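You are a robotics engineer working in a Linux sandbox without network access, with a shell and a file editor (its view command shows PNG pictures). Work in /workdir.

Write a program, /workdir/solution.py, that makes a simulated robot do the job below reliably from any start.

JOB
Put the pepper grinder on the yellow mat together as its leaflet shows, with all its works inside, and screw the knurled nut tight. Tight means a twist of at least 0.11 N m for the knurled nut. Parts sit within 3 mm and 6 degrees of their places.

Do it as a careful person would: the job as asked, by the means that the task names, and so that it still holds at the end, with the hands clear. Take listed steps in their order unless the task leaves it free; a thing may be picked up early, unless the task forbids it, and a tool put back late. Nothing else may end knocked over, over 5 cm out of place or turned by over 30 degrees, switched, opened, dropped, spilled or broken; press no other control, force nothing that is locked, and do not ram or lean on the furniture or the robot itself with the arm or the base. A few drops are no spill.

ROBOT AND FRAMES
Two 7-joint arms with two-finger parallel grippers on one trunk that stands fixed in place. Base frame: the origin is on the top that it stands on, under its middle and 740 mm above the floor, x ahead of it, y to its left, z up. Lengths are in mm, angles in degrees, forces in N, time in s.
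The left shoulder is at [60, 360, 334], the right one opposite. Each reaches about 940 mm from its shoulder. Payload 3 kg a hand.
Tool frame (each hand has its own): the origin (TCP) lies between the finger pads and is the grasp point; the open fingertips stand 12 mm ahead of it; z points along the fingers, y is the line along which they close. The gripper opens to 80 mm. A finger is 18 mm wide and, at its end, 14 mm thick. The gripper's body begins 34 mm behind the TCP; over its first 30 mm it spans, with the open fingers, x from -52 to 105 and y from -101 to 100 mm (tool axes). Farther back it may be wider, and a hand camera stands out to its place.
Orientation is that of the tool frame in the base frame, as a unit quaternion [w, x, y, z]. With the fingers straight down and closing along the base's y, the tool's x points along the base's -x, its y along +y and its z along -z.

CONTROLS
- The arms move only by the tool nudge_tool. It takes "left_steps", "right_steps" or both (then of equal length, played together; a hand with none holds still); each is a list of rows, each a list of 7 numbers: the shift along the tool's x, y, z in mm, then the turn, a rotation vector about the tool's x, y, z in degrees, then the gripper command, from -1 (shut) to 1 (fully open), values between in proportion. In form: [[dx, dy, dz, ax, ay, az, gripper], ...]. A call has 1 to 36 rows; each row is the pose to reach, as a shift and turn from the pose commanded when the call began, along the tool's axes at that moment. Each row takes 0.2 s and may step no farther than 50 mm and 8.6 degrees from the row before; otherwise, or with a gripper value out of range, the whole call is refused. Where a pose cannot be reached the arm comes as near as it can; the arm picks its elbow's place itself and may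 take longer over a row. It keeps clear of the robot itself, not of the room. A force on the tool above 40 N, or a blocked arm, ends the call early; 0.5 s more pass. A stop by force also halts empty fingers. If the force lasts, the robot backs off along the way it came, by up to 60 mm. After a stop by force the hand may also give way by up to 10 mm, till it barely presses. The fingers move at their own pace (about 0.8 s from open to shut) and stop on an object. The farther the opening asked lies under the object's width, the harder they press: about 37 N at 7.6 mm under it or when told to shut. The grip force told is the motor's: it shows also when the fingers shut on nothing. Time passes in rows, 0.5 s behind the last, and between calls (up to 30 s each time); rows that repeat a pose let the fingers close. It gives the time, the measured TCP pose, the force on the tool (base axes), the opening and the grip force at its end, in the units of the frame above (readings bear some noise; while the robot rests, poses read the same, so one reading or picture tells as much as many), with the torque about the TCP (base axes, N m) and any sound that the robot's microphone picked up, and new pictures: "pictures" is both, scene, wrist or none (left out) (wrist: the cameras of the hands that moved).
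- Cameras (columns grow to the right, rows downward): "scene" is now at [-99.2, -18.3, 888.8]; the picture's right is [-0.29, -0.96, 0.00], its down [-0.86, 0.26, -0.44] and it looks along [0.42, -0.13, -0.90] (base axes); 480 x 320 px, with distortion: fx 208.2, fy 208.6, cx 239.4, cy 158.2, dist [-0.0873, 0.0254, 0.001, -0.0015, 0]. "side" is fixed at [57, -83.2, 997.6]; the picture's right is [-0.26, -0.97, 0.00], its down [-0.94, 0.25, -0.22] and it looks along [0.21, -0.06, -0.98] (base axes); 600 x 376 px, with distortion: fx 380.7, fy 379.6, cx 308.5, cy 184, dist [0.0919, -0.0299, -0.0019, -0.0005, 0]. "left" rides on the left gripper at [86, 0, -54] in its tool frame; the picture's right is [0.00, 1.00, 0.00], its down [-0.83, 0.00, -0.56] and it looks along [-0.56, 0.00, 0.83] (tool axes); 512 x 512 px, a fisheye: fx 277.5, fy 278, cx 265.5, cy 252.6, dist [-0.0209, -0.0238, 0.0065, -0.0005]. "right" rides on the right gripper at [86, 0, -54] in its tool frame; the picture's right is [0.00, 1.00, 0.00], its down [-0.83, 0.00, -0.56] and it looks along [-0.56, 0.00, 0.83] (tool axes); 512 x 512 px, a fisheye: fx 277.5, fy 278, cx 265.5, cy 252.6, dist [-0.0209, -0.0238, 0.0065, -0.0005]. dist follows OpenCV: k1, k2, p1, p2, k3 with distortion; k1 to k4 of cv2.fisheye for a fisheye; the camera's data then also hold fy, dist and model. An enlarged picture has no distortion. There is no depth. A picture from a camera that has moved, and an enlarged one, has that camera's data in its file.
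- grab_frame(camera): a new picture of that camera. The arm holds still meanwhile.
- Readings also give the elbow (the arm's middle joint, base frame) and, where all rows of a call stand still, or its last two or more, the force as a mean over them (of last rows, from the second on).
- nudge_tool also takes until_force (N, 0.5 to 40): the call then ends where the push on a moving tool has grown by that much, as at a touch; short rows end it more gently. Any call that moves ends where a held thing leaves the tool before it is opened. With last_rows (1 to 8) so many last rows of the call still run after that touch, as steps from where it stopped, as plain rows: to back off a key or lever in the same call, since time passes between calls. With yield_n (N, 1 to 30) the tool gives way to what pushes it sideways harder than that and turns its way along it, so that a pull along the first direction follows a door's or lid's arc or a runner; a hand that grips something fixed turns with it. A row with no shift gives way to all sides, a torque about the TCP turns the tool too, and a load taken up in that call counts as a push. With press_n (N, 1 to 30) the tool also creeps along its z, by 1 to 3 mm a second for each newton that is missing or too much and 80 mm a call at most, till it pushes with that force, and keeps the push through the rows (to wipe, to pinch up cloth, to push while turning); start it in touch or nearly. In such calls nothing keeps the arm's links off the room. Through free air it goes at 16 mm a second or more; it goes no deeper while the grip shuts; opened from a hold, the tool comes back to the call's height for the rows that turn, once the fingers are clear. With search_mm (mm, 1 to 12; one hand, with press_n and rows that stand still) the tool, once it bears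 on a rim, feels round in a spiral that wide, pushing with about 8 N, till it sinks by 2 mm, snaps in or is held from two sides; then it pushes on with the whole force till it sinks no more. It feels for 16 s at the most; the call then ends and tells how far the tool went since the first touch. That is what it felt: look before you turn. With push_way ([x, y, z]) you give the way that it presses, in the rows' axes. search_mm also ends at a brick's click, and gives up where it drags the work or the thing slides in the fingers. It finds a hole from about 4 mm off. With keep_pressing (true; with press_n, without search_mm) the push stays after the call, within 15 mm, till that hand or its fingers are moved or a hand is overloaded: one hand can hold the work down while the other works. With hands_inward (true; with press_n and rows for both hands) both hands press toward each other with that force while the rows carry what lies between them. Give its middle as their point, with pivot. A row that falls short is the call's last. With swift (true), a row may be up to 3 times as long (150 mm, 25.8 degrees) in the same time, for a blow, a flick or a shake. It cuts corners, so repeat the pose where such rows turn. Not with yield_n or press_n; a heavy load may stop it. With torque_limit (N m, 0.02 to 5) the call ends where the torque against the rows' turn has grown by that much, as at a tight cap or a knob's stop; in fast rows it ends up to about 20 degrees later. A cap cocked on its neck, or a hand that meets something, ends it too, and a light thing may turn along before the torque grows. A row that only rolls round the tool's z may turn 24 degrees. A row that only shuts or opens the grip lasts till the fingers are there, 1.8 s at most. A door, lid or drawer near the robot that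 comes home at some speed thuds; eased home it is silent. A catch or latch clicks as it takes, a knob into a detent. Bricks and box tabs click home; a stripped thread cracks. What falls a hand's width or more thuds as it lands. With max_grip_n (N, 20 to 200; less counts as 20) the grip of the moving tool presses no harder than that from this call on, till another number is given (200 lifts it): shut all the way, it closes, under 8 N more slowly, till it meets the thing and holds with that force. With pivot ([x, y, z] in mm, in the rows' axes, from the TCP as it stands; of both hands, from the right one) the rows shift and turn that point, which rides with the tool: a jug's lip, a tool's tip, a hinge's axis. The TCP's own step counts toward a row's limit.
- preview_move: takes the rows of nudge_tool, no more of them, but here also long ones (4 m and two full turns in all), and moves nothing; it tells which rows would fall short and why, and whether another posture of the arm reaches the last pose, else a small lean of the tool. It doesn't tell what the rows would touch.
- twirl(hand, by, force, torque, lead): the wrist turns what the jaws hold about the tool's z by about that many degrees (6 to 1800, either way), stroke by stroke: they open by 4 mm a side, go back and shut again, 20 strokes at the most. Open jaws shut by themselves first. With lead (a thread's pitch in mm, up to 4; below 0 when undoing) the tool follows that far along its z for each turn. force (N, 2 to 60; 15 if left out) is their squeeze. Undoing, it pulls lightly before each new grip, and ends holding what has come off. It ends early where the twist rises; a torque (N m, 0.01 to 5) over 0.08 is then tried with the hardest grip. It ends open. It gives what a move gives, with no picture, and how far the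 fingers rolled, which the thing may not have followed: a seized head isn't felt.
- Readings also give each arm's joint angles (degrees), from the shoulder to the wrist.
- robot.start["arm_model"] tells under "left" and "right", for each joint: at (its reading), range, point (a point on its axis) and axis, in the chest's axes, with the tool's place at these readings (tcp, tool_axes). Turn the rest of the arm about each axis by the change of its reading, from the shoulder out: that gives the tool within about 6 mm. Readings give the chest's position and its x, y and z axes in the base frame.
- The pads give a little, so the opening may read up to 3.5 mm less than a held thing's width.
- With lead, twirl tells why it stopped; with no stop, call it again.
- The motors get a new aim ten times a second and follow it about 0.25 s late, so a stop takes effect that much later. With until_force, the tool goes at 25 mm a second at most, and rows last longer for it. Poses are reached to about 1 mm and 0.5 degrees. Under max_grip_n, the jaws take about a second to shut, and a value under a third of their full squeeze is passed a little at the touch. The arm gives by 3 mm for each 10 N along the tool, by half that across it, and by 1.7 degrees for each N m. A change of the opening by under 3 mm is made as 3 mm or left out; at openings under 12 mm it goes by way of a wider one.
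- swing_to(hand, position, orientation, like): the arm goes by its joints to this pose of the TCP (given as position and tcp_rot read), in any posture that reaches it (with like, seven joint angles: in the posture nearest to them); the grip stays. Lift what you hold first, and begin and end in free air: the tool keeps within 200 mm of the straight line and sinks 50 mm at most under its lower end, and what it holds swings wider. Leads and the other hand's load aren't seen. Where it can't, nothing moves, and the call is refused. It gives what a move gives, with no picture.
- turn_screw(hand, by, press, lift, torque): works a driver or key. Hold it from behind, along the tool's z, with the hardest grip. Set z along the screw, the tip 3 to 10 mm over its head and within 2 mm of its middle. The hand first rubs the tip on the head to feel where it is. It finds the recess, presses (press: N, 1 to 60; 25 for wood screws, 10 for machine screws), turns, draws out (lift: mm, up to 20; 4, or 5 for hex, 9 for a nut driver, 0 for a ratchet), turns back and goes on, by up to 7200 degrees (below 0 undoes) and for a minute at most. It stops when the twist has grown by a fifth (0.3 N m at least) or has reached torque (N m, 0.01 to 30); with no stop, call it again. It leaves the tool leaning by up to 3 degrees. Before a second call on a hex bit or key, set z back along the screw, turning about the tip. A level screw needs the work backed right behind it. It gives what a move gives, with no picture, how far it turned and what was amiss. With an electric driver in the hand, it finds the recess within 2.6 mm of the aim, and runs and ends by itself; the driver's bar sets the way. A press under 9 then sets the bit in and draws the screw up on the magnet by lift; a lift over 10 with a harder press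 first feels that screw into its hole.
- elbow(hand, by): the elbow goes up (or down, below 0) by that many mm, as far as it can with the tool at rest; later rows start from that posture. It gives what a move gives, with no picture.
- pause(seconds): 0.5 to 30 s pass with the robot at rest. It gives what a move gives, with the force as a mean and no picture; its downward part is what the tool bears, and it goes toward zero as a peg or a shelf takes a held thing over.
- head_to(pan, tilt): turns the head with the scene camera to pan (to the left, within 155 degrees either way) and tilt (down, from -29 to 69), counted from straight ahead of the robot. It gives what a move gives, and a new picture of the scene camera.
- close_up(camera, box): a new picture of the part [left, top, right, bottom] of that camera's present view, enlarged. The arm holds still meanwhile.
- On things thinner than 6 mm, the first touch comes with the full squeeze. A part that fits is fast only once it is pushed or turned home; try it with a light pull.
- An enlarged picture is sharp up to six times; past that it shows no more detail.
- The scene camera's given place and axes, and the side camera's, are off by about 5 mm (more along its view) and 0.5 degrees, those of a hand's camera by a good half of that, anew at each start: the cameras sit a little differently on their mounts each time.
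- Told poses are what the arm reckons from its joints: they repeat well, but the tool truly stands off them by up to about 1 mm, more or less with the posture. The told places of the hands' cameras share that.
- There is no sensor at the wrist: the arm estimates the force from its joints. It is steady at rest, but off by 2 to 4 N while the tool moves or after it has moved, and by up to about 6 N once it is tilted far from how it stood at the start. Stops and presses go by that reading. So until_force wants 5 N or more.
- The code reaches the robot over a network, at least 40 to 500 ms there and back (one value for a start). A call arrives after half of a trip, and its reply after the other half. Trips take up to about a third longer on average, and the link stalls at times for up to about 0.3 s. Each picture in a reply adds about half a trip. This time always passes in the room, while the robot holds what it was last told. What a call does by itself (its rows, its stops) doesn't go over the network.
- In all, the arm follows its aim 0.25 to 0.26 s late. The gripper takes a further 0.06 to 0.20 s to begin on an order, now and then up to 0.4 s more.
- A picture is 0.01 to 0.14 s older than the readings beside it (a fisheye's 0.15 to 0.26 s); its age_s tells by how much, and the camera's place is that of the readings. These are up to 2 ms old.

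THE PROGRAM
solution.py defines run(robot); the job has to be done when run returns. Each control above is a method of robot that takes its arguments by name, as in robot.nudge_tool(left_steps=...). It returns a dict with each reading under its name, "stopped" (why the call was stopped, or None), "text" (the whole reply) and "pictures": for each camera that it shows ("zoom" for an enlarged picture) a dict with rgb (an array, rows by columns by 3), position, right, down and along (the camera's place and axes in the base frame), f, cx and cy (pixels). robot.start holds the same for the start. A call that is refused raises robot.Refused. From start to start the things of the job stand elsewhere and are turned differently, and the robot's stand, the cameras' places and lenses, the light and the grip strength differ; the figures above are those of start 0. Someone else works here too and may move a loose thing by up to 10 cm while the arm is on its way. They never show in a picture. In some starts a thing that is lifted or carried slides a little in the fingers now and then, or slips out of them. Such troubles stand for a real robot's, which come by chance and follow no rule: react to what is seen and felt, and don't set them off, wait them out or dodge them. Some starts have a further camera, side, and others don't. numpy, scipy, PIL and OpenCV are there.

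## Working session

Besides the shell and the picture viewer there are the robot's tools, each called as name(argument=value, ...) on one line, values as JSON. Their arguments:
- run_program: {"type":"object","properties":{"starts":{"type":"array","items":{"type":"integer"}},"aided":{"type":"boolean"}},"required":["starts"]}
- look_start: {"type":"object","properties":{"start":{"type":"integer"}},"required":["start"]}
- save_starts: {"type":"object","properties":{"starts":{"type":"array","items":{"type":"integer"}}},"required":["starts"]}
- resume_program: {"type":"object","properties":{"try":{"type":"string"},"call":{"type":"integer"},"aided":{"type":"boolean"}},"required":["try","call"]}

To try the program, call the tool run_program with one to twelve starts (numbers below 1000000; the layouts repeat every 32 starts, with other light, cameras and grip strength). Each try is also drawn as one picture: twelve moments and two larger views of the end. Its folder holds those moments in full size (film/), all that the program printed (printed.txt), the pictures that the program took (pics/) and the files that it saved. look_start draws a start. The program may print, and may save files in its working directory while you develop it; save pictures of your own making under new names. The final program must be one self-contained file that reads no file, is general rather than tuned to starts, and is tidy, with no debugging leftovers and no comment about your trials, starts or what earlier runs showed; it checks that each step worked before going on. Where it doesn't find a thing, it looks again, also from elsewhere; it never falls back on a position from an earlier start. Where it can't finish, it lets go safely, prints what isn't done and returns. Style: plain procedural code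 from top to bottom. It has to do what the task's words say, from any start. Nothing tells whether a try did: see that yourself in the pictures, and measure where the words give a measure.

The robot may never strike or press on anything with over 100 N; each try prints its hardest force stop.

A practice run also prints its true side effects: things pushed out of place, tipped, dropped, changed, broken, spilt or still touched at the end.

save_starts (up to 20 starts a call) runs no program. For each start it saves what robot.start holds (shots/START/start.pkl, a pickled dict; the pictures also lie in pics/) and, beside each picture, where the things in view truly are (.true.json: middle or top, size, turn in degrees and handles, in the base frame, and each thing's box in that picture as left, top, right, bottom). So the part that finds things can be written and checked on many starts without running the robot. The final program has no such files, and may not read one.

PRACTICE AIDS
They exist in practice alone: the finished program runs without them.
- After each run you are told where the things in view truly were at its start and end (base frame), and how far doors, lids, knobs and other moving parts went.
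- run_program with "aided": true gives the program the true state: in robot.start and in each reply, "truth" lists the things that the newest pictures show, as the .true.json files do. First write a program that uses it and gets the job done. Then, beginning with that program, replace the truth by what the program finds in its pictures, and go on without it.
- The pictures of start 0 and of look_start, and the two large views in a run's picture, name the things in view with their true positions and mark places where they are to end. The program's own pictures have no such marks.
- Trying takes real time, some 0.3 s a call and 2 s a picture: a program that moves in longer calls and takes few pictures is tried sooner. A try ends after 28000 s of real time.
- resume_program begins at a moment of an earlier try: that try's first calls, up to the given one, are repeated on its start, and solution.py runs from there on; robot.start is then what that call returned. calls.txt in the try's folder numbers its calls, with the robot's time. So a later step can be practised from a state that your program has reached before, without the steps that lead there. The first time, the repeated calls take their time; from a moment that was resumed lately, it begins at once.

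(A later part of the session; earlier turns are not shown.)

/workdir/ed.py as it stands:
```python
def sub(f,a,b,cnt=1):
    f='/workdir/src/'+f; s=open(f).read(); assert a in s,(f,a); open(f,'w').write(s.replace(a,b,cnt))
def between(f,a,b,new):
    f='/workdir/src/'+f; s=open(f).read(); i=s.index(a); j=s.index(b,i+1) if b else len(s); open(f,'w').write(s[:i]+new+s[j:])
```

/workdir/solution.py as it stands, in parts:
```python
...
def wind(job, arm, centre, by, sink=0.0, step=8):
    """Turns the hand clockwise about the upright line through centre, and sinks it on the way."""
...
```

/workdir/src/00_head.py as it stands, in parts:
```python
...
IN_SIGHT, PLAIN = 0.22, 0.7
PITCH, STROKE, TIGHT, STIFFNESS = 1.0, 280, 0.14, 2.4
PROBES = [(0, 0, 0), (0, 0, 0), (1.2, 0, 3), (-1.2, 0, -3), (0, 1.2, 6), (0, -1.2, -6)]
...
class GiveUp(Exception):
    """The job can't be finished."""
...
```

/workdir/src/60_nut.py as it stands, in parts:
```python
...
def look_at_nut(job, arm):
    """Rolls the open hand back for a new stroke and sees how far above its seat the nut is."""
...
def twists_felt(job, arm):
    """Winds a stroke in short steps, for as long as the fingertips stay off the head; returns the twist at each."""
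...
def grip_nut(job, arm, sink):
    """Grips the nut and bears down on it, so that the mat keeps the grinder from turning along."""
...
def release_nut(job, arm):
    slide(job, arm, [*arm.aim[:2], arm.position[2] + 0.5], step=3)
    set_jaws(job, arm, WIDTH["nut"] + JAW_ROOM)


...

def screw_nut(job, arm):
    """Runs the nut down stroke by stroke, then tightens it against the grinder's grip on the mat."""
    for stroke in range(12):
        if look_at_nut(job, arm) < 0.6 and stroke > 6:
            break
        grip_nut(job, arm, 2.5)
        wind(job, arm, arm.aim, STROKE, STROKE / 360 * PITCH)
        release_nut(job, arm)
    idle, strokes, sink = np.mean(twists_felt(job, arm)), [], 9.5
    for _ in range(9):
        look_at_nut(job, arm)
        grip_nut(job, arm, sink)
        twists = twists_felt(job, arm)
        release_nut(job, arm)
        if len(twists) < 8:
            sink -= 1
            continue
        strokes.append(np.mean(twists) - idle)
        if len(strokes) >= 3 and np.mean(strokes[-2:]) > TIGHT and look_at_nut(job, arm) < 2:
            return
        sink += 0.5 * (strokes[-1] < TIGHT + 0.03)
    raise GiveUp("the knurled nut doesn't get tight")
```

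View /workdir/m.png

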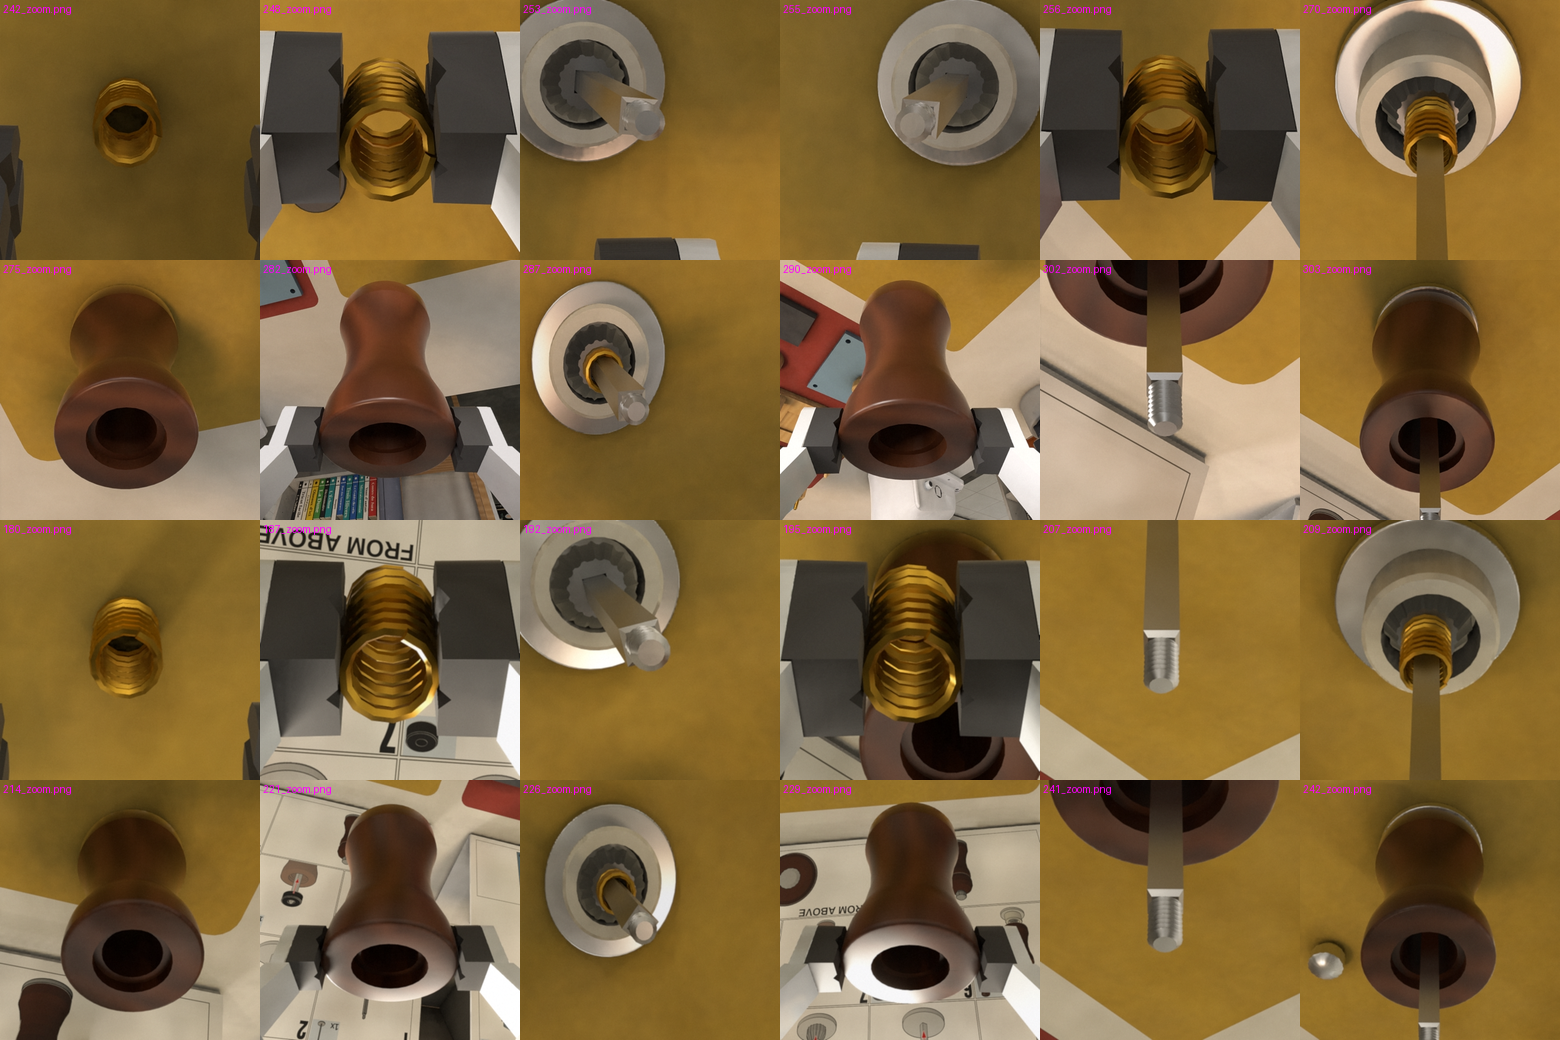

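```bash
cd /workdir && for d in runs/04[0-9]_* runs/05[0-8]_*; do if grep -q "DBG twist" $d/printed.txt 2>/dev/null; then echo "$d: $(grep 'DBG twist' $d/printed.txt | sed -E 's/.*DBG twist ([-0-9.]+) ([0-9]+) tq,lag,F,z \[ *([-0-9.e]+) +([-0-9.e]+) +([-0-9.e]+) +([-0-9.e]+).*/\1(\2,tq\3,lag\4,F\5,z\6)/' | tr '\n' ' ')"; fi; done | cut -c1-330; cat src/20_move.py
```

```text
# ---------------------------------------------------------------- moving the arms

def take_readings(job, reply):
    for arm in job.arms.values():
        if arm.name + "_position" in reply:
            arm.position = np.array(reply[arm.name + "_position"], float)
            arm.measured_rot = Rot.from_quat(np.roll(reply[arm.name + "_tcp_rot"], -1)).as_matrix()
            arm.joints = np.array(reply[arm.name + "_joint angles"], float)
            arm.force = np.array(reply[arm.name + "_ft_force"], float)
            arm.torque = np.array(reply[arm.name + "_wrist_torque"], float)
            arm.opening = reply[arm.name + "_opening"]
    return reply


def make_job(robot):
    """The state that the steps share. An arm's aim and rot are its commanded pose."""
    start = robot.start
    job = SimpleNamespace(robot=robot, arms={}, places={}, done=["spindle"], mat=None, leaflet=[np.inf], looks=0,
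                          spindle_yaw=0.0, in_vain=[], venturing=False)
    for name in ("right", "left"):
        model = {key: np.array(value, float) for key, value in start["arm_model"][name].items()}
        chest, chest_axes = np.array(start["chest position"], float), np.array(start["chest axes"], float).T
        job.arms[name] = SimpleNamespace(name=name, model=model, chest=chest, chest_axes=chest_axes, jaws=80.0, load=None,
                                         shoulder=chest + chest_axes @ model["point"][0], lens=start["pictures"][name],
                                         mount=np.zeros(6), mount_doubt=MOUNT_DOUBT, way=None)
    take_readings(job, start)
    for arm in job.arms.values():
        arm.aim, arm.rot = arm.position, arm.measured_rot
    return job


def row_to(arm, position, rot):
    turn = Rot.from_matrix(arm.rot.T @ rot).as_rotvec(degrees=True)
    return [*map(float, (position - arm.aim) @ arm.rot), *map(float, turn), float(arm.jaws / 40 - 1)]


def mind_load(arm, reply):
    if arm.load is not None and (arm.opening < arm.load.width - 4 or "left the tool" in str(reply["stopped"])):
        name, arm.load = arm.load.name, None
        raise Retry(f"the {name} slipped out of the fingers")


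def play(job, arm, rows, position, rot, **options):
    """Plays rows that end at this pose. Tells whether the tool got there, give or take the arm's yield."""
    begin = arm.aim
    reply = take_readings(job, job.robot.nudge_tool(**{arm.name + "_steps": rows}, **options))
    near = np.linalg.norm(arm.position - position) < 5 + 0.4 * np.linalg.norm(arm.force)
    arrived = near and not reply["stopped"] and Rot.from_matrix(rot.T @ arm.measured_rot).magnitude() < 0.05
    if arrived:
        arm.aim, arm.rot = position, rot
    else:
        line = position - begin
        arm.aim = begin + line * np.dot(arm.position - begin, line) / max(np.dot(line, line), 1e-6)
        if np.linalg.norm(arm.aim - arm.position) > 3 or Rot.from_matrix(arm.rot.T @ arm.measured_rot).magnitude() > 0.015:
            arm.aim, arm.rot = arm.position, arm.measured_rot
    mind_load(arm, reply)
    return arrived


def travel(job, arm, path, rots, step=30, **options):
    """Moves the tool through some poses along straight lines. Tells whether it got there."""
    rows = [np.array(row_to(arm, arm.aim, arm.rot))]
    for position, rot in zip(path, rots):
        row = np.array(row_to(arm, position, rot))
        count = max(np.linalg.norm((row - rows[-1])[:3]) / step, np.linalg.norm((row - rows[-1])[3:6]) / 7)
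        rows += list(np.linspace(rows[-1], row, 1 + int(np.clip(np.ceil(count), 1, 36 // len(path))))[1:])
    return play(job, arm, np.array(rows[1:]).tolist(), np.array(path[-1], float), rots[-1], **options)


def slide(job, arm, position, rot=None, **options):
    return travel(job, arm, [np.array(position, float)], [arm.rot if rot is None else rot], **options)


def wind(job, arm, centre, by, sink=0.0, step=8):
    """Turns the hand clockwise about the upright line through centre, and sinks it on the way."""
    rows = []
    for share in np.linspace(0, 1, int(np.ceil(abs(by) / step)) + 1)[1:]:
        position = centre + spin(-by * share) @ (arm.aim - centre) - sink * share * UP
        rows.append(row_to(arm, position, arm.rot))
        rows[-1][3:6] = map(float, -by * share * arm.rot[2])
    return play(job, arm, rows, position, spin(-by) @ arm.rot)


def set_jaws(job, arm, opening, **options):
    arm.jaws = float(np.clip(opening, 0, 80))
    play(job, arm, [row_to(arm, arm.aim, arm.rot)] * 2, arm.aim, arm.rot, **options)


def in_reach(job, arm, way):
    """Asks the robot whether the tool can follow a way from where it stands."""
    rows = [row_to(arm, position, rot) for position, rot in zip(way.path[1:], way.rots[1:])]
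    return "fall short" not in job.robot.preview_move(**{arm.name + "_steps": rows})["text"]


def swing_once(job, arm, position, rot, posture):
    orientation = np.roll(Rot.from_matrix(rot).as_quat(), 1)
    try:
        reply = job.robot.swing_to(hand=arm.name, position=[*map(float, position)], orientation=[*map(float, orientation)],
                                   like=[*map(float, posture)])
    except job.robot.Refused:
        return False
    take_readings(job, reply)
    arrived = np.linalg.norm(arm.position - position) < 5 and Rot.from_matrix(rot.T @ arm.measured_rot).magnitude() < 0.04
    arm.aim, arm.rot = (np.array(position, float), rot) if arrived else (arm.position, arm.measured_rot)
    mind_load(arm, reply)
    return arrived


def swing(job, arm, position, rot, posture):
    """Goes by the joints to a pose in free air, in stages if the robot finds no way in one. Tells whether it got there."""
    for _ in range(5):
        if swing_once(job, arm, position, rot, posture):
            return True
        stages = arm.joints + np.outer([0.5, 0.25, 0.12], posture - arm.joints)
        _, _, places, rots = chain(arm, stages)
        free = (places[:, 2] > min(arm.position[2], position[2]) - 15) & (gap_to_leaflet(job, places) > 60)
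        worth = np.abs(stages - arm.joints).max(1) > 10
        if not any(swing_once(job, arm, places[k], rots[k], stages[k]) for k in np.flatnonzero(free & worth)):
            break
    return False


def enter(job, arm, ways):
    """Goes to the first stop of the best way that the robot itself finds in reach. Tells whether there was one."""
    for way in ways[:12]:
        leave(job, arm)
        if swing(job, arm, way.path[0], way.rots[0], way.posture) and in_reach(job, arm, way):
            arm.way = way
            if travel(job, arm, way.path[1:LEAD + 1], way.rots[1:LEAD + 1], until_force=12):
                return True
            if np.linalg.norm(arm.force) > 9:
                raise Retry("the hand met something on its way down")
    leave(job, arm)
    return False


def leave(job, arm):
    """Goes straight up to the first stop of the way that the arm is on, and from there back into free air."""
    way = arm.way
    if way is not None:
        if arm.aim[2] < way.path[LEAD, 2] - 1:
            slide(job, arm, [*arm.aim[:2], way.path[LEAD, 2]], step=15)
        here = np.abs(way.path[:LEAD + 1, 2] - arm.aim[2])[::-1].argmin()
        back = slice(max(LEAD - here - 1, 0), None, -1)
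        travel(job, arm, way.path[back], way.rots[back] @ way.rots[LEAD - here].T @ arm.rot)
        arm.way = None


def go_to(job, arm, poses):
    """Goes to the easiest of these poses in free air. Tells whether one was in reach."""
    leave(job, arm)
    index, tracks, strains = follow(arm, np.array([[place] for place, _ in poses], float), np.array([[rot] for _, rot in poses]))
    return any(swing(job, arm, *poses[index[k]], tracks[k, 0]) for k in np.argsort(strains)[:6])
```

```bash
cd /workdir && cat lg.sh; ls runs/058_start22; grep -c . runs/058_start22/printed.txt; grep -n twist runs/058_start22/printed.txt | head; grep -l "twist" runs/*/*.txt | head -80; cat src/85_dbg.txt | head -60
```

```text
#!/bin/bash
grep -v "REFUSED\|DBG found\|DBG grinder\|survey [0-9]" runs/$1/log.txt | sed 's/np.float64//g; s/; the commanded pose.*//' | grep -v "${2:-zzzz}" | cut -c1-${3:-200}
calls.txt
film
film.png
log.pkl
log.txt
pics
printed.txt
solution.py
survey1.pkl
2
runs/026_start3/log.txt
runs/026_start5/log.txt
runs/026_start6/log.txt
runs/026_start9/log.txt
runs/033_start4/log.txt
runs/037_start1/log.txt
runs/037_start15/log.txt
runs/039_start13/log.txt
runs/039_start2/log.txt
runs/039_start8/log.txt
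runs/041_start14/log.txt
runs/041_start7/log.txt
runs/041_start9/log.txt
runs/045_start13/log.txt
runs/049_start10/log.txt
runs/049_start12/log.txt
runs/049_start3/log.txt
runs/049_start5/log.txt
runs/049_start6/log.txt
runs/050_start11/log.txt
runs/050_start32/log.txt
runs/050_start33/log.txt
runs/050_start36/log.txt
runs/050_start39/log.txt
runs/050_start47/log.txt
runs/058_start22/log.txt

import pickle,time
import builtins
_LOGF=[]
def print(*a):
    if not _LOGF: _LOGF.append(open('log.txt','w'))
    t=' '.join(map(str,a)); _LOGF[0].write(t+'\n'); _LOGF[0].flush()
    if t.startswith(('Looking','Not fin','The pepper','calls','OUT')): builtins.print(f'[{NOW[0]}]',t[:170])
np.set_printoptions(precision=2,suppress=True,linewidth=200)
N={'grinder spindle':'spindle','grinding cone':'cone','grinding ring':'ring','grinder spring':'spring','grinder body':'body','guide bush':'bush','grinder head':'head','knurled nut':'nut'}
DBG=[]; LOG=[]; WASHELD={}; RAW={}; TRUTH={}; NOW=[0,0]
def pack(v): return dict(rgb=np.clip(v.rgb,0,255).astype('u1'),f=v.f,cx=v.centre[0],cy=v.centre[1],position=v.position,right=v.axes[0],down=v.axes[1],along=v.axes[2])
_best_fit=best_fit
def best_fit(name,views,poses,doubt,mount,mount_doubt=0.0,**kw):
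    import inspect
    tag=[f.function for f in inspect.stack(0)[1:6] if f.function not in ('look_at','fit_any_yaw','slid_load','swung_load')][0]; pose=poses[0]
    r=_best_fit(name,views,poses,doubt,mount,mount_doubt,**kw)
    if tag in('examine','<listcomp>'): return r
    if tag=='look_round': print('  survey spindle',r.pose,r.found,'T',TRUTH.get(name)); return r
    print(f'  [{NOW[0]}] fit {len(LOG)}',tag,name,r.pose,'d',r.pose-pose,'found',r.found,'T',TRUTH.get(name))
    LOG.append(dict(tag=tag,name=name,pics=[pack(v) for v in views],guess=np.array(pose,float),doubt=np.array(doubt,float),md=mount_doubt,mount0=mount,pose=r.pose.copy(),mount=r.mount,found=r.found,call=NOW[0],truth=TRUTH.get(name)))
    return r
_find_loose=find_loose_parts
def find_loose_parts(job,plans,cells):
    t0=time.process_time(); _find_loose(job,plans,cells)
    print(f'  [{NOW[0]}] survey {job.looks} cpu %.0f'%(time.process_time()-t0),'missing',[n for n in SHAPES if n not in job.places],{n:(middle_of(n,p)[:2]-TRUTH[n][:2]).round().tolist()+[round(tilt_of(p)),TRUTH[n][4]] for n,p in job.places.items() if n in TRUTH})
    pickle.dump(dict(plans=[dict(pack(p),rgb=cv2.imencode('.jpg',pack(p)['rgb'],[1,96])[1]) for p in plans],places=dict(job.places),done=list(job.done),mat=job.mat,truth=dict(TRUTH)),open(f'survey{job.looks}.pkl','wb'))
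_enter=enter
def enter(job,arm,ways):
    ok=_enter(job,arm,ways); w=arm.way
    if not ok: print(f'  [{NOW[0]}] enter: none of',len(ways))
    else: print(f'  [{NOW[0]}] enter #{[x is w for x in ways].index(True)} of {len(ways)} lean %.0f'%np.degrees(np.arcsin(w.rots[-1][2,0])*-1),'arc' if np.abs(w.rots[0]-w.rots[-1]).max()>0.01 else '','cost %.1f gap %.0f'%(w.cost,w.gap),w.path[-1],arm.joints.round())
    return ok
_make_job=make_job; JOB=[]
def make_job(robot):
    JOB.append(_make_job(robot)); return JOB[0]
_run=run
def run(robot):
    instrument(robot)
    try: _run(robot)
    finally: pickle.dump(LOG,open('log.pkl','wb')); print('calls',NOW[0],'cpu',time.process_time())
def instrument(robot):
    def note(r):
        for t in r.get('truth',[]) or []:
            if t['name'] in N:
                n=N[t['name']]; new=np.array([*t['centre'],t['yaw'],t['tilt']])
                if n in TRUTH and JOB:
                    old=TRUTH[n]; held=any(a.load is not None and a.load.name==n for a in JOB[0].arms.values())
                    if not held and (np.linalg.norm(new[:2]-old[:2])>4 or abs(new[4]-old[4])>3) and not WASHELD.get(n): print(f'  [{NOW[0]}] !! truth moved',n,old,'->',new)
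                    WASHELD[n]=held
                TRUTH[n]=new; RAW[n]=t
    note(robot.start)
    for m in ('nudge_tool','twirl','swing_to','preview_move','close_up','grab_frame','pause','head_to','elbow'):
        def wrap(f,m):
            def g(**kw):
                try: r=f(**kw)
                except robot.Refused as e: print(f'  [{NOW[0]}] REFUSED',m,e); raise
                NOW[0]+=1
                note(r)
                ex=[l[:230] for l in r['text'].split('\n') if l and 'stops so far' not in l and not l.startswith(('left_','right_','chest','head pan','time_s','right joints','left joints'))]
```

```bash
cd /workdir && for f in $(grep -l "twist" runs/*/log.txt); do echo "== $f"; grep "DBG twist" $f | cut -c1-110; done | tail -130
```

```text
== runs/026_start3/log.txt
DBG twist -0.06858302491528434 [-0.03 -0.01 -0.03 -0.08 -0.05 -0.01 -0.04 -0.17 -0.1  -0.06 -0.06 -0.1  -0.12 
DBG twist 0.09616847593616742 [ 0.05 -0.03  0.12  0.11  0.14  0.11  0.11  0.06  0.06  0.08  0.12  0.16  0.25  
== runs/026_start5/log.txt
DBG twist -0.04466885048240014 [-0.02  0.03 -0.11 -0.03 -0.07 -0.17 -0.08  0.06  0.03 -0.04 -0.1  -0.07 -0.01 
DBG twist 0.08030086785875344 [-0.02  0.09  0.02  0.02  0.08  0.14  0.16  0.08  0.07  0.08  0.05  0.11  0.18  
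DBG twist 0.15519336750065468 [0.19 0.12 0.19 0.2  0.22 0.17 0.14 0.06 0.22 0.19 0.13 0.09 0.15 0.1 ] [-1.7 -0
== runs/026_start6/log.txt
DBG twist 0.012367716633097775 [ 0.01 -0.03 -0.05  0.04  0.02  0.04  0.   -0.03  0.08  0.05  0.07 -0.03 -0.03 
DBG twist 0.11644268754864266 [0.07 0.12 0.12 0.05 0.15 0.19 0.1  0.24 0.08 0.12 0.09 0.11 0.15 0.05] [-0.4 -1
DBG twist 0.1562859695274306 [0.15 0.23 0.08 0.17 0.14 0.07 0.2  0.18 0.15 0.15 0.08 0.18 0.14 0.27] [-1.2 -1.
DBG twist 0.25484200007757657 [0.22 0.19 0.23 0.31 0.28 0.33 0.18 0.21 0.21 0.3  0.29 0.37 0.26 0.19] [-1.   0
== runs/026_start9/log.txt
DBG twist -0.0014174443722726033 [-0.02 -0.1   0.05 -0.04 -0.01  0.07  0.07 -0.08 -0.04 -0.02  0.02  0.02  0.0
DBG twist 0.10605634268429225 [0.04 0.09 0.07 0.04 0.16 0.15 0.12 0.01 0.19 0.02 0.1  0.14 0.22 0.14] [ 1.7 -1
DBG twist 0.10425801580836537 [-0.01  0.12  0.07  0.05  0.1   0.07  0.07  0.12  0.05  0.17  0.03  0.15  0.22  
DBG twist 0.22683296057680846 [0.26 0.28 0.22 0.14 0.2  0.32 0.15 0.29 0.19 0.25 0.29 0.15 0.21 0.22] [ 1.7 -0
== runs/033_start4/log.txt
DBG twist -0.11694974476995487 [-0.07 -0.1  -0.12 -0.11 -0.13 -0.15 -0.23 -0.13 -0.23 -0.1  -0.2   0.03 -0.06 
DBG twist 0.005741762209800923 [-0.09  0.08  0.03 -0.07  0.06  0.02 -0.07 -0.01] [-1.   1.4 10.5] 139.8
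DBG twist 0.04988879616651658 [-0.02  0.07 -0.    0.05  0.02  0.06  0.03 -0.04  0.14  0.06  0.07  0.04  0.14  
== runs/037_start1/log.txt
DBG twist -0.085 14 tq,lag,F,z [ -0.1   -0.06  -2.24 144.9 ] [0.07 0.07 0.7  0.35] 145.0 spindle [ 449. -217. 
DBG twist 0.037 14 tq,lag,F,z [ -0.04   0.19  12.53 142.18] [0.06 0.08 0.53 0.07] 142.2 spindle [ 451. -217.  
DBG twist 0.049 14 tq,lag,F,z [ -0.03   0.2   12.67 142.24] [0.06 0.08 1.37 0.14] 142.1 spindle [ 452. -218.  
DBG twist 0.074 14 tq,lag,F,z [  0.01   0.2   14.25 142.27] [0.06 0.12 0.88 0.1 ] 142.5 spindle [ 451. -216.  
== runs/037_start15/log.txt
DBG twist -0.006 14 tq,lag,F,z [  0.01  -0.05   1.71 144.91] [0.04 0.09 0.61 0.23] 144.7 spindle [ 410. -513. 
DBG twist 0.140 14 tq,lag,F,z [  0.12   0.17  17.51 142.32] [0.04 0.08 0.44 0.1 ] 142.5 spindle [ 412. -513.  
DBG twist 0.155 14 tq,lag,F,z [  0.11   0.25  17.52 142.46] [0.06 0.12 0.69 0.05] 142.5 spindle [ 413. -511.  
DBG twist 0.178 14 tq,lag,F,z [  0.14   0.26  20.05 142.42] [0.05 0.1  0.57 0.04] 142.4 spindle [ 412. -512.  
== runs/039_start13/log.txt
DBG twist 0.032 14 tq,lag,F,z [  0.09  -0.08  -1.17 144.67] [0.07 0.07 0.94 0.43] 145.7 spindle [ 414. -248.  
DBG twist 0.253 14 tq,lag,F,z [  0.26   0.24  17.05 142.97] [0.07 0.08 1.81 0.06] 143.0 spindle [ 417. -247.  
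DBG twist 0.217 14 tq,lag,F,z [  0.22   0.22  18.12 143.  ] [0.04 0.1  1.11 0.16] 143.2 spindle [ 417. -247.  
DBG twist 0.229 14 tq,lag,F,z [  0.24   0.21  17.88 142.88] [0.07 0.1  1.08 0.04] 142.9 spindle [ 418. -250.  
== runs/039_start2/log.txt
DBG twist -0.146 14 tq,lag,F,z [ -0.19  -0.06   0.96 144.82] [0.08 0.09 0.49 0.21] 144.7 spindle [ 432. -149. 
DBG twist 0.030 14 tq,lag,F,z [ -0.05   0.19  18.68 143.2 ] [0.08 0.07 0.8  0.  ] 143.2 spindle [ 433. -148.  
DBG twist 0.023 14 tq,lag,F,z [ -0.07   0.2   18.89 143.3 ] [0.06 0.06 0.81 0.  ] 143.3 spindle [ 432. -147.  
DBG twist 0.081 14 tq,lag,F,z [  0.     0.23  18.85 143.08] [0.08 0.06 0.75 0.12] 143.3 spindle [ 431. -147.  
== runs/039_start8/log.txt
DBG twist 0.030 14 tq,lag,F,z [  0.06  -0.03  -1.15 144.72] [0.07 0.09 0.49 0.34] 144.8 spindle [ 353. -640.  
DBG twist 0.206 14 tq,lag,F,z [  0.21   0.21  16.47 142.89] [0.07 0.08 0.48 0.09] 142.9 spindle [ 355. -641.  
DBG twist 0.197 14 tq,lag,F,z [  0.21   0.18  17.31 142.92] [0.08 0.04 1.09 0.07] 143.0 spindle [ 356. -639.  
DBG twist 0.229 14 tq,lag,F,z [  0.22   0.25  17.73 142.91] [0.07 0.1  0.51 0.03] 142.9 spindle [ 356. -638.  
== runs/041_start14/log.txt
DBG twist -0.019 14 tq,lag,F,z [  0.01  -0.08  -0.76 144.95] [0.05 0.08 0.62 0.26] 144.8 spindle [ 462. -200. 
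DBG twist 0.139 14 tq,lag,F,z [  0.11   0.19  14.69 142.64] [0.06 0.08 0.61 0.13] 142.6 spindle [ 465. -201.  
DBG twist 0.168 14 tq,lag,F,z [  0.14   0.22  15.75 142.75] [0.1  0.09 1.86 0.15] 142.6 spindle [ 465. -201.  
DBG twist 0.134 14 tq,lag,F,z [  0.11   0.18  16.52 142.82] [0.06 0.1  1.55 0.06] 142.8 spindle [ 466. -201.  
== runs/041_start7/log.txt
DBG twist 0.033 14 tq,lag,F,z [  0.07  -0.04   0.68 144.93] [0.07 0.07 0.47 0.26] 144.9 spindle [407. -73.  67
DBG twist 0.185 14 tq,lag,F,z [  0.18   0.19  17.79 143.18] [0.04 0.08 1.56 0.09] 143.3 spindle [408. -72.  67
DBG twist 0.180 14 tq,lag,F,z [  0.18   0.18  18.44 143.23] [0.06 0.08 0.84 0.14] 143.1 spindle [408. -72.  67
DBG twist 0.187 14 tq,lag,F,z [  0.17   0.22  20.69 143.29] [0.06 0.07 0.72 0.11] 143.2 spindle [ 408.  -73.  
== runs/041_start9/log.txt
DBG twist 0.032 14 tq,lag,F,z [  0.08  -0.06  -1.58 144.55] [0.09 0.07 0.37 0.22] 144.4 spindle [242. -40.  67
DBG twist 0.187 14 tq,lag,F,z [  0.19   0.19  15.81 142.75] [0.08 0.09 1.11 0.06] 142.7 spindle [ 243.  -38.  
DBG twist 0.205 14 tq,lag,F,z [  0.21   0.19  18.38 142.73] [0.12 0.07 0.59 0.05] 142.7 spindle [244. -38.  67
DBG twist 0.214 14 tq,lag,F,z [  0.21   0.22  18.5  142.6 ] [0.08 0.09 0.62 0.  ] 142.6 spindle [244. -38.  67
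== runs/045_start13/log.txt
DBG twist 0.015 14 tq,lag,F,z [  0.05  -0.06  -1.19 144.68] [0.04 0.08 0.6  0.19] 144.6 spindle [ 414. -248.  
DBG twist 0.139 14 tq,lag,F,z [  0.12   0.18  15.73 142.9 ] [0.06 0.07 1.03 0.13] 142.7 spindle [ 416. -248.  
DBG twist 0.172 14 tq,lag,F,z [  0.15   0.22  18.35 142.96] [0.07 0.07 0.43 0.06] 142.9 spindle [ 415. -248.  
DBG twist 0.175 14 tq,lag,F,z [  0.15   0.23  18.27 142.83] [0.07 0.07 0.8  0.09] 142.8 spindle [ 416. -248.  
== runs/049_start10/log.txt
DBG twist -0.082 14 tq,lag,F,z [ -0.1   -0.04  -0.16 144.48] [0.04 0.07 0.55 0.15] 144.3 spindle [ 401. -117. 
DBG twist 0.085 14 tq,lag,F,z [  0.02   0.21  18.83 143.38] [0.04 0.06 0.81 0.08] 143.4 spindle [ 402. -116.  
DBG twist 0.131 14 tq,lag,F,z [  0.07   0.25  20.16 143.33] [0.08 0.06 0.96 0.07] 143.5 spindle [ 402. -114.  
DBG twist 0.124 14 tq,lag,F,z [  0.08   0.21  20.75 143.3 ] [0.05 0.06 0.54 0.  ] 143.3 spindle [ 402. -115.  
== runs/049_start12/log.txt
DBG twist -0.018 14 tq,lag,F,z [  0.01  -0.08  -0.25 145.01] [0.04 0.03 0.71 0.32] 145.3 spindle [ 424. -236. 
DBG twist 0.163 14 tq,lag,F,z [  0.15   0.19  16.46 142.41] [0.09 0.09 0.71 0.03] 142.5 spindle [ 425. -235.  
DBG twist 0.181 14 tq,lag,F,z [  0.17   0.21  16.43 142.45] [0.05 0.06 1.02 0.11] 142.4 spindle [ 425. -235.  
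DBG twist 0.182 14 tq,lag,F,z [  0.18   0.19  17.29 142.38] [0.09 0.06 0.71 0.1 ] 142.3 spindle [ 425. -236.  
== runs/049_start3/log.txt
DBG twist -0.069 14 tq,lag,F,z [ -0.06  -0.09   0.55 144.93] [0.09 0.08 0.62 0.25] 144.8 spindle [ 431. -317. 
DBG twist 0.124 14 tq,lag,F,z [  0.07   0.23  17.45 142.81] [0.12 0.09 0.51 0.03] 142.8 spindle [ 433. -317.  
DBG twist 0.152 14 tq,lag,F,z [  0.12   0.22  17.16 142.81] [0.08 0.08 0.85 0.1 ] 142.8 spindle [ 432. -317.  
DBG twist 0.115 14 tq,lag,F,z [  0.08   0.18  17.48 142.75] [0.09 0.07 0.66 0.08] 142.9 spindle [ 432. -316.  
== runs/049_start5/log.txt
DBG twist -0.049 14 tq,lag,F,z [ -0.05  -0.05  -0.13 144.87] [0.11 0.04 0.55 0.27] 144.9 spindle [ 453. -231. 
DBG twist 0.074 14 tq,lag,F,z [  0.02   0.18  15.91 142.79] [0.06 0.07 1.   0.1 ] 142.7 spindle [ 455. -230.  
DBG twist 0.141 14 tq,lag,F,z [  0.1    0.22  17.75 142.9 ] [0.09 0.09 0.88 0.  ] 142.9 spindle [ 455. -231.  
DBG twist 0.129 14 tq,lag,F,z [  0.1    0.19  18.58 142.86] [0.1  0.08 0.86 0.08] 142.7 spindle [ 454. -231.  
== runs/049_start6/log.txt
DBG twist 0.004 14 tq,lag,F,z [  0.03  -0.05   0.23 144.8 ] [0.06 0.09 0.57 0.21] 144.6 spindle [ 437. -196.  
DBG twist 0.193 14 tq,lag,F,z [  0.18   0.22  17.94 143.49] [0.06 0.08 0.58 0.1 ] 143.4 spindle [ 439. -196.  
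DBG twist 0.230 14 tq,lag,F,z [  0.23   0.24  17.94 143.36] [0.05 0.07 0.94 0.11] 143.2 spindle [ 439. -194.  
DBG twist 0.225 14 tq,lag,F,z [  0.21   0.25  18.13 143.42] [0.05 0.07 0.64 0.1 ] 143.4 spindle [ 438. -194.  
== runs/050_start11/log.txt
DBG twist 0.078 14 tq,lag,F,z [  0.15  -0.07   0.75 144.76] [0.09 0.08 0.47 0.21] 144.7 spindle [ 334. -126.  
DBG twist 0.264 14 tq,lag,F,z [  0.28   0.23  18.18 142.78] [0.1  0.09 0.91 0.17] 142.5 spindle [ 335. -124.  
DBG twist 0.261 14 tq,lag,F,z [  0.32   0.14  18.69 143.  ] [0.13 0.06 1.56 0.06] 142.9 spindle [ 335. -124.  
DBG twist 0.284 14 tq,lag,F,z [  0.31   0.24  18.68 142.76] [0.07 0.08 1.37 0.07] 142.6 spindle [ 334. -125.  
== runs/050_start32/log.txt
DBG twist -0.040 14 tq,lag,F,z [ -0.04  -0.03  -0.67 145.2 ] [0.08 0.06 0.59 0.26] 145.3 spindle [ 435. -290. 
DBG twist 0.110 14 tq,lag,F,z [  0.07   0.19  15.33 143.14] [0.06 0.07 0.65 0.06] 143.2 spindle [ 436. -291.  
DBG twist 0.119 14 tq,lag,F,z [  0.08   0.21  17.9  142.94] [0.07 0.05 0.69 0.06] 142.9 spindle [ 437. -291.  
DBG twist 0.153 14 tq,lag,F,z [  0.11   0.24  18.42 142.86] [0.06 0.07 0.78 0.09] 142.9 spindle [ 437. -291.  
== runs/050_start33/log.txt
DBG twist -0.154 14 tq,lag,F,z [ -0.19  -0.08  -0.25 144.58] [0.06 0.06 0.5  0.21] 144.5 spindle [ 451. -217. 
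DBG twist -0.010 14 tq,lag,F,z [ -0.12   0.22  17.35 143.11] [0.09 0.09 0.35 0.07] 143.1 spindle [ 452. -216. 
DBG twist 0.029 14 tq,lag,F,z [ -0.07   0.23  17.12 143.15] [0.09 0.08 0.56 0.06] 143.1 spindle [ 452. -215.  
DBG twist 0.046 14 tq,lag,F,z [ -0.05   0.25  16.85 143.23] [0.09 0.1  0.54 0.05] 143.3 spindle [ 452. -215.  
== runs/050_start36/log.txt
DBG twist -0.086 14 tq,lag,F,z [ -0.1   -0.05   1.52 144.78] [0.05 0.11 0.76 0.38] 145.0 spindle [ 397. -225. 
DBG twist 0.094 14 tq,lag,F,z [  0.03   0.23  20.92 142.98] [0.08 0.07 0.8  0.1 ] 142.9 spindle [ 398. -223.  
DBG twist 0.100 14 tq,lag,F,z [  0.04   0.23  20.8  143.02] [0.06 0.08 0.95 0.12] 143.0 spindle [ 397. -222.  
DBG twist 0.111 14 tq,lag,F,z [  0.07   0.19  20.91 143.05] [0.07 0.05 0.81 0.15] 142.8 spindle [ 397. -220.  
== runs/050_start39/log.txt
DBG twist 0.117 14 tq,lag,F,z [  0.22  -0.1   -1.14 144.77] [0.07 0.07 0.57 0.19] 144.9 spindle [ 454.  -82.  
DBG twist 0.287 14 tq,lag,F,z [  0.34   0.17  16.41 143.08] [0.07 0.07 0.65 0.05] 143.1 spindle [455. -80.  67
DBG twist 0.318 14 tq,lag,F,z [  0.37   0.22  17.38 143.23] [0.06 0.06 1.29 0.06] 143.1 spindle [454. -79.  67
DBG twist 0.303 14 tq,lag,F,z [  0.36   0.2   17.73 142.98] [0.07 0.09 1.15 0.09] 142.9 spindle [ 455.  -78.  
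== runs/050_start47/log.txt
DBG twist -0.021 14 tq,lag,F,z [  0.01  -0.09  -1.01 144.71] [0.08 0.08 0.75 0.21] 145.1 spindle [ 415. -528. 
DBG twist 0.149 14 tq,lag,F,z [  0.14   0.17  17.55 142.94] [0.06 0.04 1.13 0.06] 142.9 spindle [ 417. -528.  
DBG twist 0.146 14 tq,lag,F,z [  0.12   0.2   18.67 142.81] [0.06 0.07 1.05 0.03] 142.8 spindle [ 417. -527.  
DBG twist 0.215 14 tq,lag,F,z [  0.19   0.26  21.2  142.95] [0.07 0.07 1.02 0.05] 142.9 spindle [ 417. -525.  
== runs/058_start22/log.txt
DBG twist 0.001 14 tq,lag,F,z [  0.01  -0.01   1.37 144.75] [0.07 0.08 0.61 0.16] 144.7 spindle [ 436. -453.  
DBG twist 0.131 14 tq,lag,F,z [  0.1    0.2   17.92 142.92] [0.09 0.06 0.92 0.07] 143.0 spindle [ 437. -452.  
DBG twist 0.165 14 tq,lag,F,z [  0.14   0.22  20.79 142.91] [0.07 0.08 0.74 0.03] 142.9 spindle [ 438. -451.  
DBG twist 0.000 1 tq,lag,F,z 0.0 0.0 140.3 spindle [ 438. -452.   67.    8.    0.]
DBG twist 0.134 14 tq,lag,F,z [  0.1    0.2   18.17 142.92] [0.06 0.07 0.62 0.08] 142.9 spindle [ 436. -453.  
```

```bash
cd /workdir && python - <<'E'
from ed import sub, between
s=open('src/60_nut.py').read()
i=s.index('def screw_nut(')
s=s[:i]+'''def tighten(job, arm, sink):
    """Winds a stroke with the hand open, then one on the nut. Returns the twist on the nut; None if the pads slid down it."""
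    look_at_nut(job, arm)
    idle = twists_felt(job, arm)
    look_at_nut(job, arm)
    grip_nut(job, arm, sink)
    twists = twists_felt(job, arm)
    release_nut(job, arm)
    return np.mean(twists) - np.mean(idle) if min(len(twists), len(idle)) >= 8 else None


def surely_tight(twists):
    """Whether the last three or more strokes exceed the twist asked for by more than their mean may be off."""
    return any(np.mean(twists[-count:]) > TIGHT + TWIST_DOUBT / np.sqrt(count) for count in range(3, len(twists) + 1))


def screw_nut(job, arm):
    """Runs the nut down stroke by stroke, then tightens it against the grinder's grip on the mat."""
    for stroke in range(12):
        if look_at_nut(job, arm) < 0.6 and stroke > 6:
            break
        grip_nut(job, arm, 2.5)
        wind(job, arm, arm.aim, STROKE, STROKE / 360 * PITCH)
        release_nut(job, arm)
    twists, sink, deepest = [], 9.5, 12
    for _ in range(12):
        twist = tighten(job, arm, sink)
        print('DBG net', twist, sink)
        if twist is None:
            sink = deepest = sink - 0.6
            continue
        twists.append(twist)
        if surely_tight(twists) and look_at_nut(job, arm) < 2:
            return
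        sink = min(sink + 0.5 * (twist < TIGHT + TWIST_DOUBT), deepest)
    raise GiveUp("the knurled nut doesn't get tight")


'''
open('src/60_nut.py','w').write(s)
sub('00_head.py','PITCH, STROKE, TIGHT, STIFFNESS = 1.0, 280, 0.14, 2.4','PITCH, STROKE, STIFFNESS = 1.0, 280, 2.4\nTIGHT, TWIST_DOUBT = 0.11, 0.05')
E
cat mk.sh final.sh; ./mk.sh && python -c "import ast;ast.parse(open('solution.py').read())" && grep -n "TWIST_DOUBT" solution.py
```

```text
#!/bin/bash
cat src/[0-8]*.py src/85_dbg.txt "$@" > solution.py; python3 -m pyflakes solution.py 2>/dev/null | head; python3 -c "import ast;ast.parse(open('solution.py').read())"
#!/bin/bash
cat src/[0-8]*.py | grep -v DBG | sed -e :a -e '/^\n*$/{$d;N;ba' -e '}' > solution.py; python3 -c "import ast;ast.parse(open('solution.py').read())"; wc solution.py
48:TIGHT, TWIST_DOUBT = 0.11, 0.05
1603:    return any(np.mean(twists[-count:]) > TIGHT + TWIST_DOUBT / np.sqrt(count) for count in range(3, len(twists) + 1))
1624:        sink = min(sink + 0.5 * (twist < TIGHT + TWIST_DOUBT), deepest)
```

run_program(starts=[22], aided=true)

```text
start 22: the program ran to its end; ended at 1206 s after 621 calls; force stops 0; side effects: none; picture: runs/059_start22/film.png
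truly, at the start (base frame, mm): grinder spindle middle [290.0, -255.0, 67.0], turned -48.0 degrees; grinding cone middle [365.0, -388.0, 9.0], turned -129.0 degrees; grinding ring middle [384.0, -147.0, 9.0], turned -159.0 degrees; grinder spring middle [411.0, -66.0, 10.0], turned -111.0 degrees; grinder body middle [188.0, -241.0, 43.0], turned -24.0 degrees; guide bush middle [440.0, -345.0, 6.0], turned 38.0 degrees; grinder head middle [277.0, -401.0, 18.0], turned -120.0 degrees; knurled nut middle [368.0, -249.0, 9.0], turned -165.0 degrees; leaflet middle [634.0, 195.0, 133.0], turned -90.0 degrees; cheese slate middle [425.0, -5.0, 7.0], turned -90.0 degrees; leaflet middle [638.0, -287.0, 133.0], turned -88.0 degrees; goat cheese box middle [425.0, 80.0, 14.0], turned -80.0 degrees; cheese safe roof middle [290.0, 32.0, 16.0], turned -90.0 degrees; leaflet middle [951.0, 5.0, 133.0], turned 90.0 degrees; cheese safe frame middle [328.0, 195.0, 57.0], turned -90.0 degrees
truly, at the end (base frame, mm): grinder spindle middle [438.0, -449.0, 67.0], turned 22.0 degrees; grinding cone middle [438.0, -449.0, 15.0], turned 111.0 degrees; grinding ring middle [439.0, -449.0, 15.0], turned 33.0 degrees; grinder spring middle [438.0, -448.0, 33.0], turned -21.0 degrees; grinder body middle [438.0, -448.0, 49.0], turned 103.0 degrees; guide bush middle [438.0, -449.0, 92.0], turned 86.0 degrees; grinder head middle [438.0, -449.0, 110.0], turned 20.0 degrees; knurled nut middle [438.0, -449.0, 136.0], turned 106.0 degrees; leaflet middle [638.0, -287.0, 133.0], turned -88.0 degrees; gauze panel middle [346.0, 350.0, 48.0], turned -90.0 degrees; gauze panel middle [388.0, 350.0, 48.0], turned -90.0 degrees; gauze panel middle [304.0, 350.0, 48.0], turned -90.0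 degrees; gauze panel middle [262.0, 350.0, 48.0], turned -90.0 degrees; panel holder middle [325.0, 350.0, 9.0], turned -90.0 degrees; cheese safe frame middle [328.0, 195.0, 57.0], turned -90.0 degrees
[280] Looking round again: the head is not where it was.
[618] The pepper grinder is put together and its nut is tight.
[621] calls 621 cpu 77.631291367
```

```bash
cd /workdir && grep "DBG twist\|DBG net" runs/059_start22/log.txt | cut -c1-130
```

```text
DBG twist -0.043 14 tq,lag,F,z [ -0.04  -0.05   1.18 144.52] [0.09 0.07 0.84 0.21] 144.4 spindle [ 435. -452.   67. -176.    0.]
DBG twist 0.149 14 tq,lag,F,z [  0.15   0.15  19.03 142.78] [0.09 0.07 1.41 0.18] 142.8 spindle [ 437. -451.   67.  -63.    0.]
DBG net 0.1916817702623194 9.5
DBG twist -0.031 14 tq,lag,F,z [ -0.03  -0.03   1.22 144.8 ] [0.07 0.07 0.67 0.25] 145.1 spindle [ 435. -450.   67.  -64.    0.]
DBG twist 0.111 14 tq,lag,F,z [  0.09   0.16  18.42 142.81] [0.06 0.05 0.94 0.09] 143.0 spindle [ 438. -448.   67.   51.    0.]
DBG net 0.1419862917220419 9.5
DBG twist -0.062 14 tq,lag,F,z [ -0.06  -0.07   1.58 144.85] [0.07 0.06 0.8  0.27] 145.2 spindle [ 437. -448.   67.   51.    0.]
DBG twist 0.151 8 tq,lag,F,z [  0.12   0.21  21.19 142.94] [0.06 0.05 0.96 0.07] 140.1 spindle [ 439. -448.   67.  -86.    0.]
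DBG net None 10.0
DBG twist -0.071 14 tq,lag,F,z [ -0.07  -0.08   1.84 144.65] [0.06 0.08 0.64 0.21] 144.6 spindle [ 438. -448.   67.  -86.    0.]
DBG twist 0.148 14 tq,lag,F,z [  0.14   0.17  19.15 142.84] [0.08 0.07 1.64 0.09] 142.7 spindle [ 439. -449.   67.   22.    0.]
DBG net 0.21845930276239695 9.4
```

```bash
cd /workdir && ./final.sh && cp solution.py old/final_v2.py && cp -r src old/src_i && diff old/final_v1.py solution.py; ls runs | sed 's/.*_start//' | sort -n | uniq | tr '\n' ' '; ls shots | sort -n | tr '\n' ' '
```

```text
 1710 11399 87771 solution.py
47c47,48
< PITCH, STROKE, TIGHT, STIFFNESS = 1.0, 280, 0.14, 2.4
---
> PITCH, STROKE, STIFFNESS = 1.0, 280, 2.4
> TIGHT, TWIST_DOUBT = 0.11, 0.05
1579a1581,1596
> def tighten(job, arm, sink):
>     """Winds a stroke with the hand open, then one on the nut. Returns the twist on the nut; None if the pads slid down it."""
>     look_at_nut(job, arm)
>     idle = twists_felt(job, arm)
>     look_at_nut(job, arm)
>     grip_nut(job, arm, sink)
>     twists = twists_felt(job, arm)
>     release_nut(job, arm)
>     return np.mean(twists) - np.mean(idle) if min(len(twists), len(idle)) >= 8 else None
> 
> 
> def surely_tight(twists):
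>     """Whether the last three or more strokes exceed the twist asked for by more than their mean may be off."""
>     return any(np.mean(twists[-count:]) > TIGHT + TWIST_DOUBT / np.sqrt(count) for count in range(3, len(twists) + 1))
> 
> 
1588,1595c1605,1609
<     idle, strokes, sink = np.mean(twists_felt(job, arm)), [], 9.5
<     for _ in range(9):
<         look_at_nut(job, arm)
<         grip_nut(job, arm, sink)
<         twists = twists_felt(job, arm)
<         release_nut(job, arm)
<         if len(twists) < 8:
<             sink -= 1
---
>     twists, sink, deepest = [], 9.5, 12
>     for _ in range(12):
>         twist = tighten(job, arm, sink)
>         if twist is None:
>             sink = deepest = sink - 0.6
1597,1598c1611,1612
<         strokes.append(np.mean(twists) - idle)
<         if len(strokes) >= 3 and np.mean(strokes[-2:]) > TIGHT and look_at_nut(job, arm) < 2:
---
>         twists.append(twist)
>         if surely_tight(twists) and look_at_nut(job, arm) < 2:
1600c1614
<         sink += 0.5 * (strokes[-1] < TIGHT + 0.03)
---
>         sink = min(sink + 0.5 * (twist < TIGHT + TWIST_DOUBT), deepest)
0 1 2 3 4 5 6 7 8 9 10 11 12 13 14 15 16 17 18 19 20 21 22 23 24 25 26 27 28 29 30 31 32 33 36 39 41 46 47 0 1 2 3 4 5 6 7 8 9 10 11 12 13 14 15 
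```

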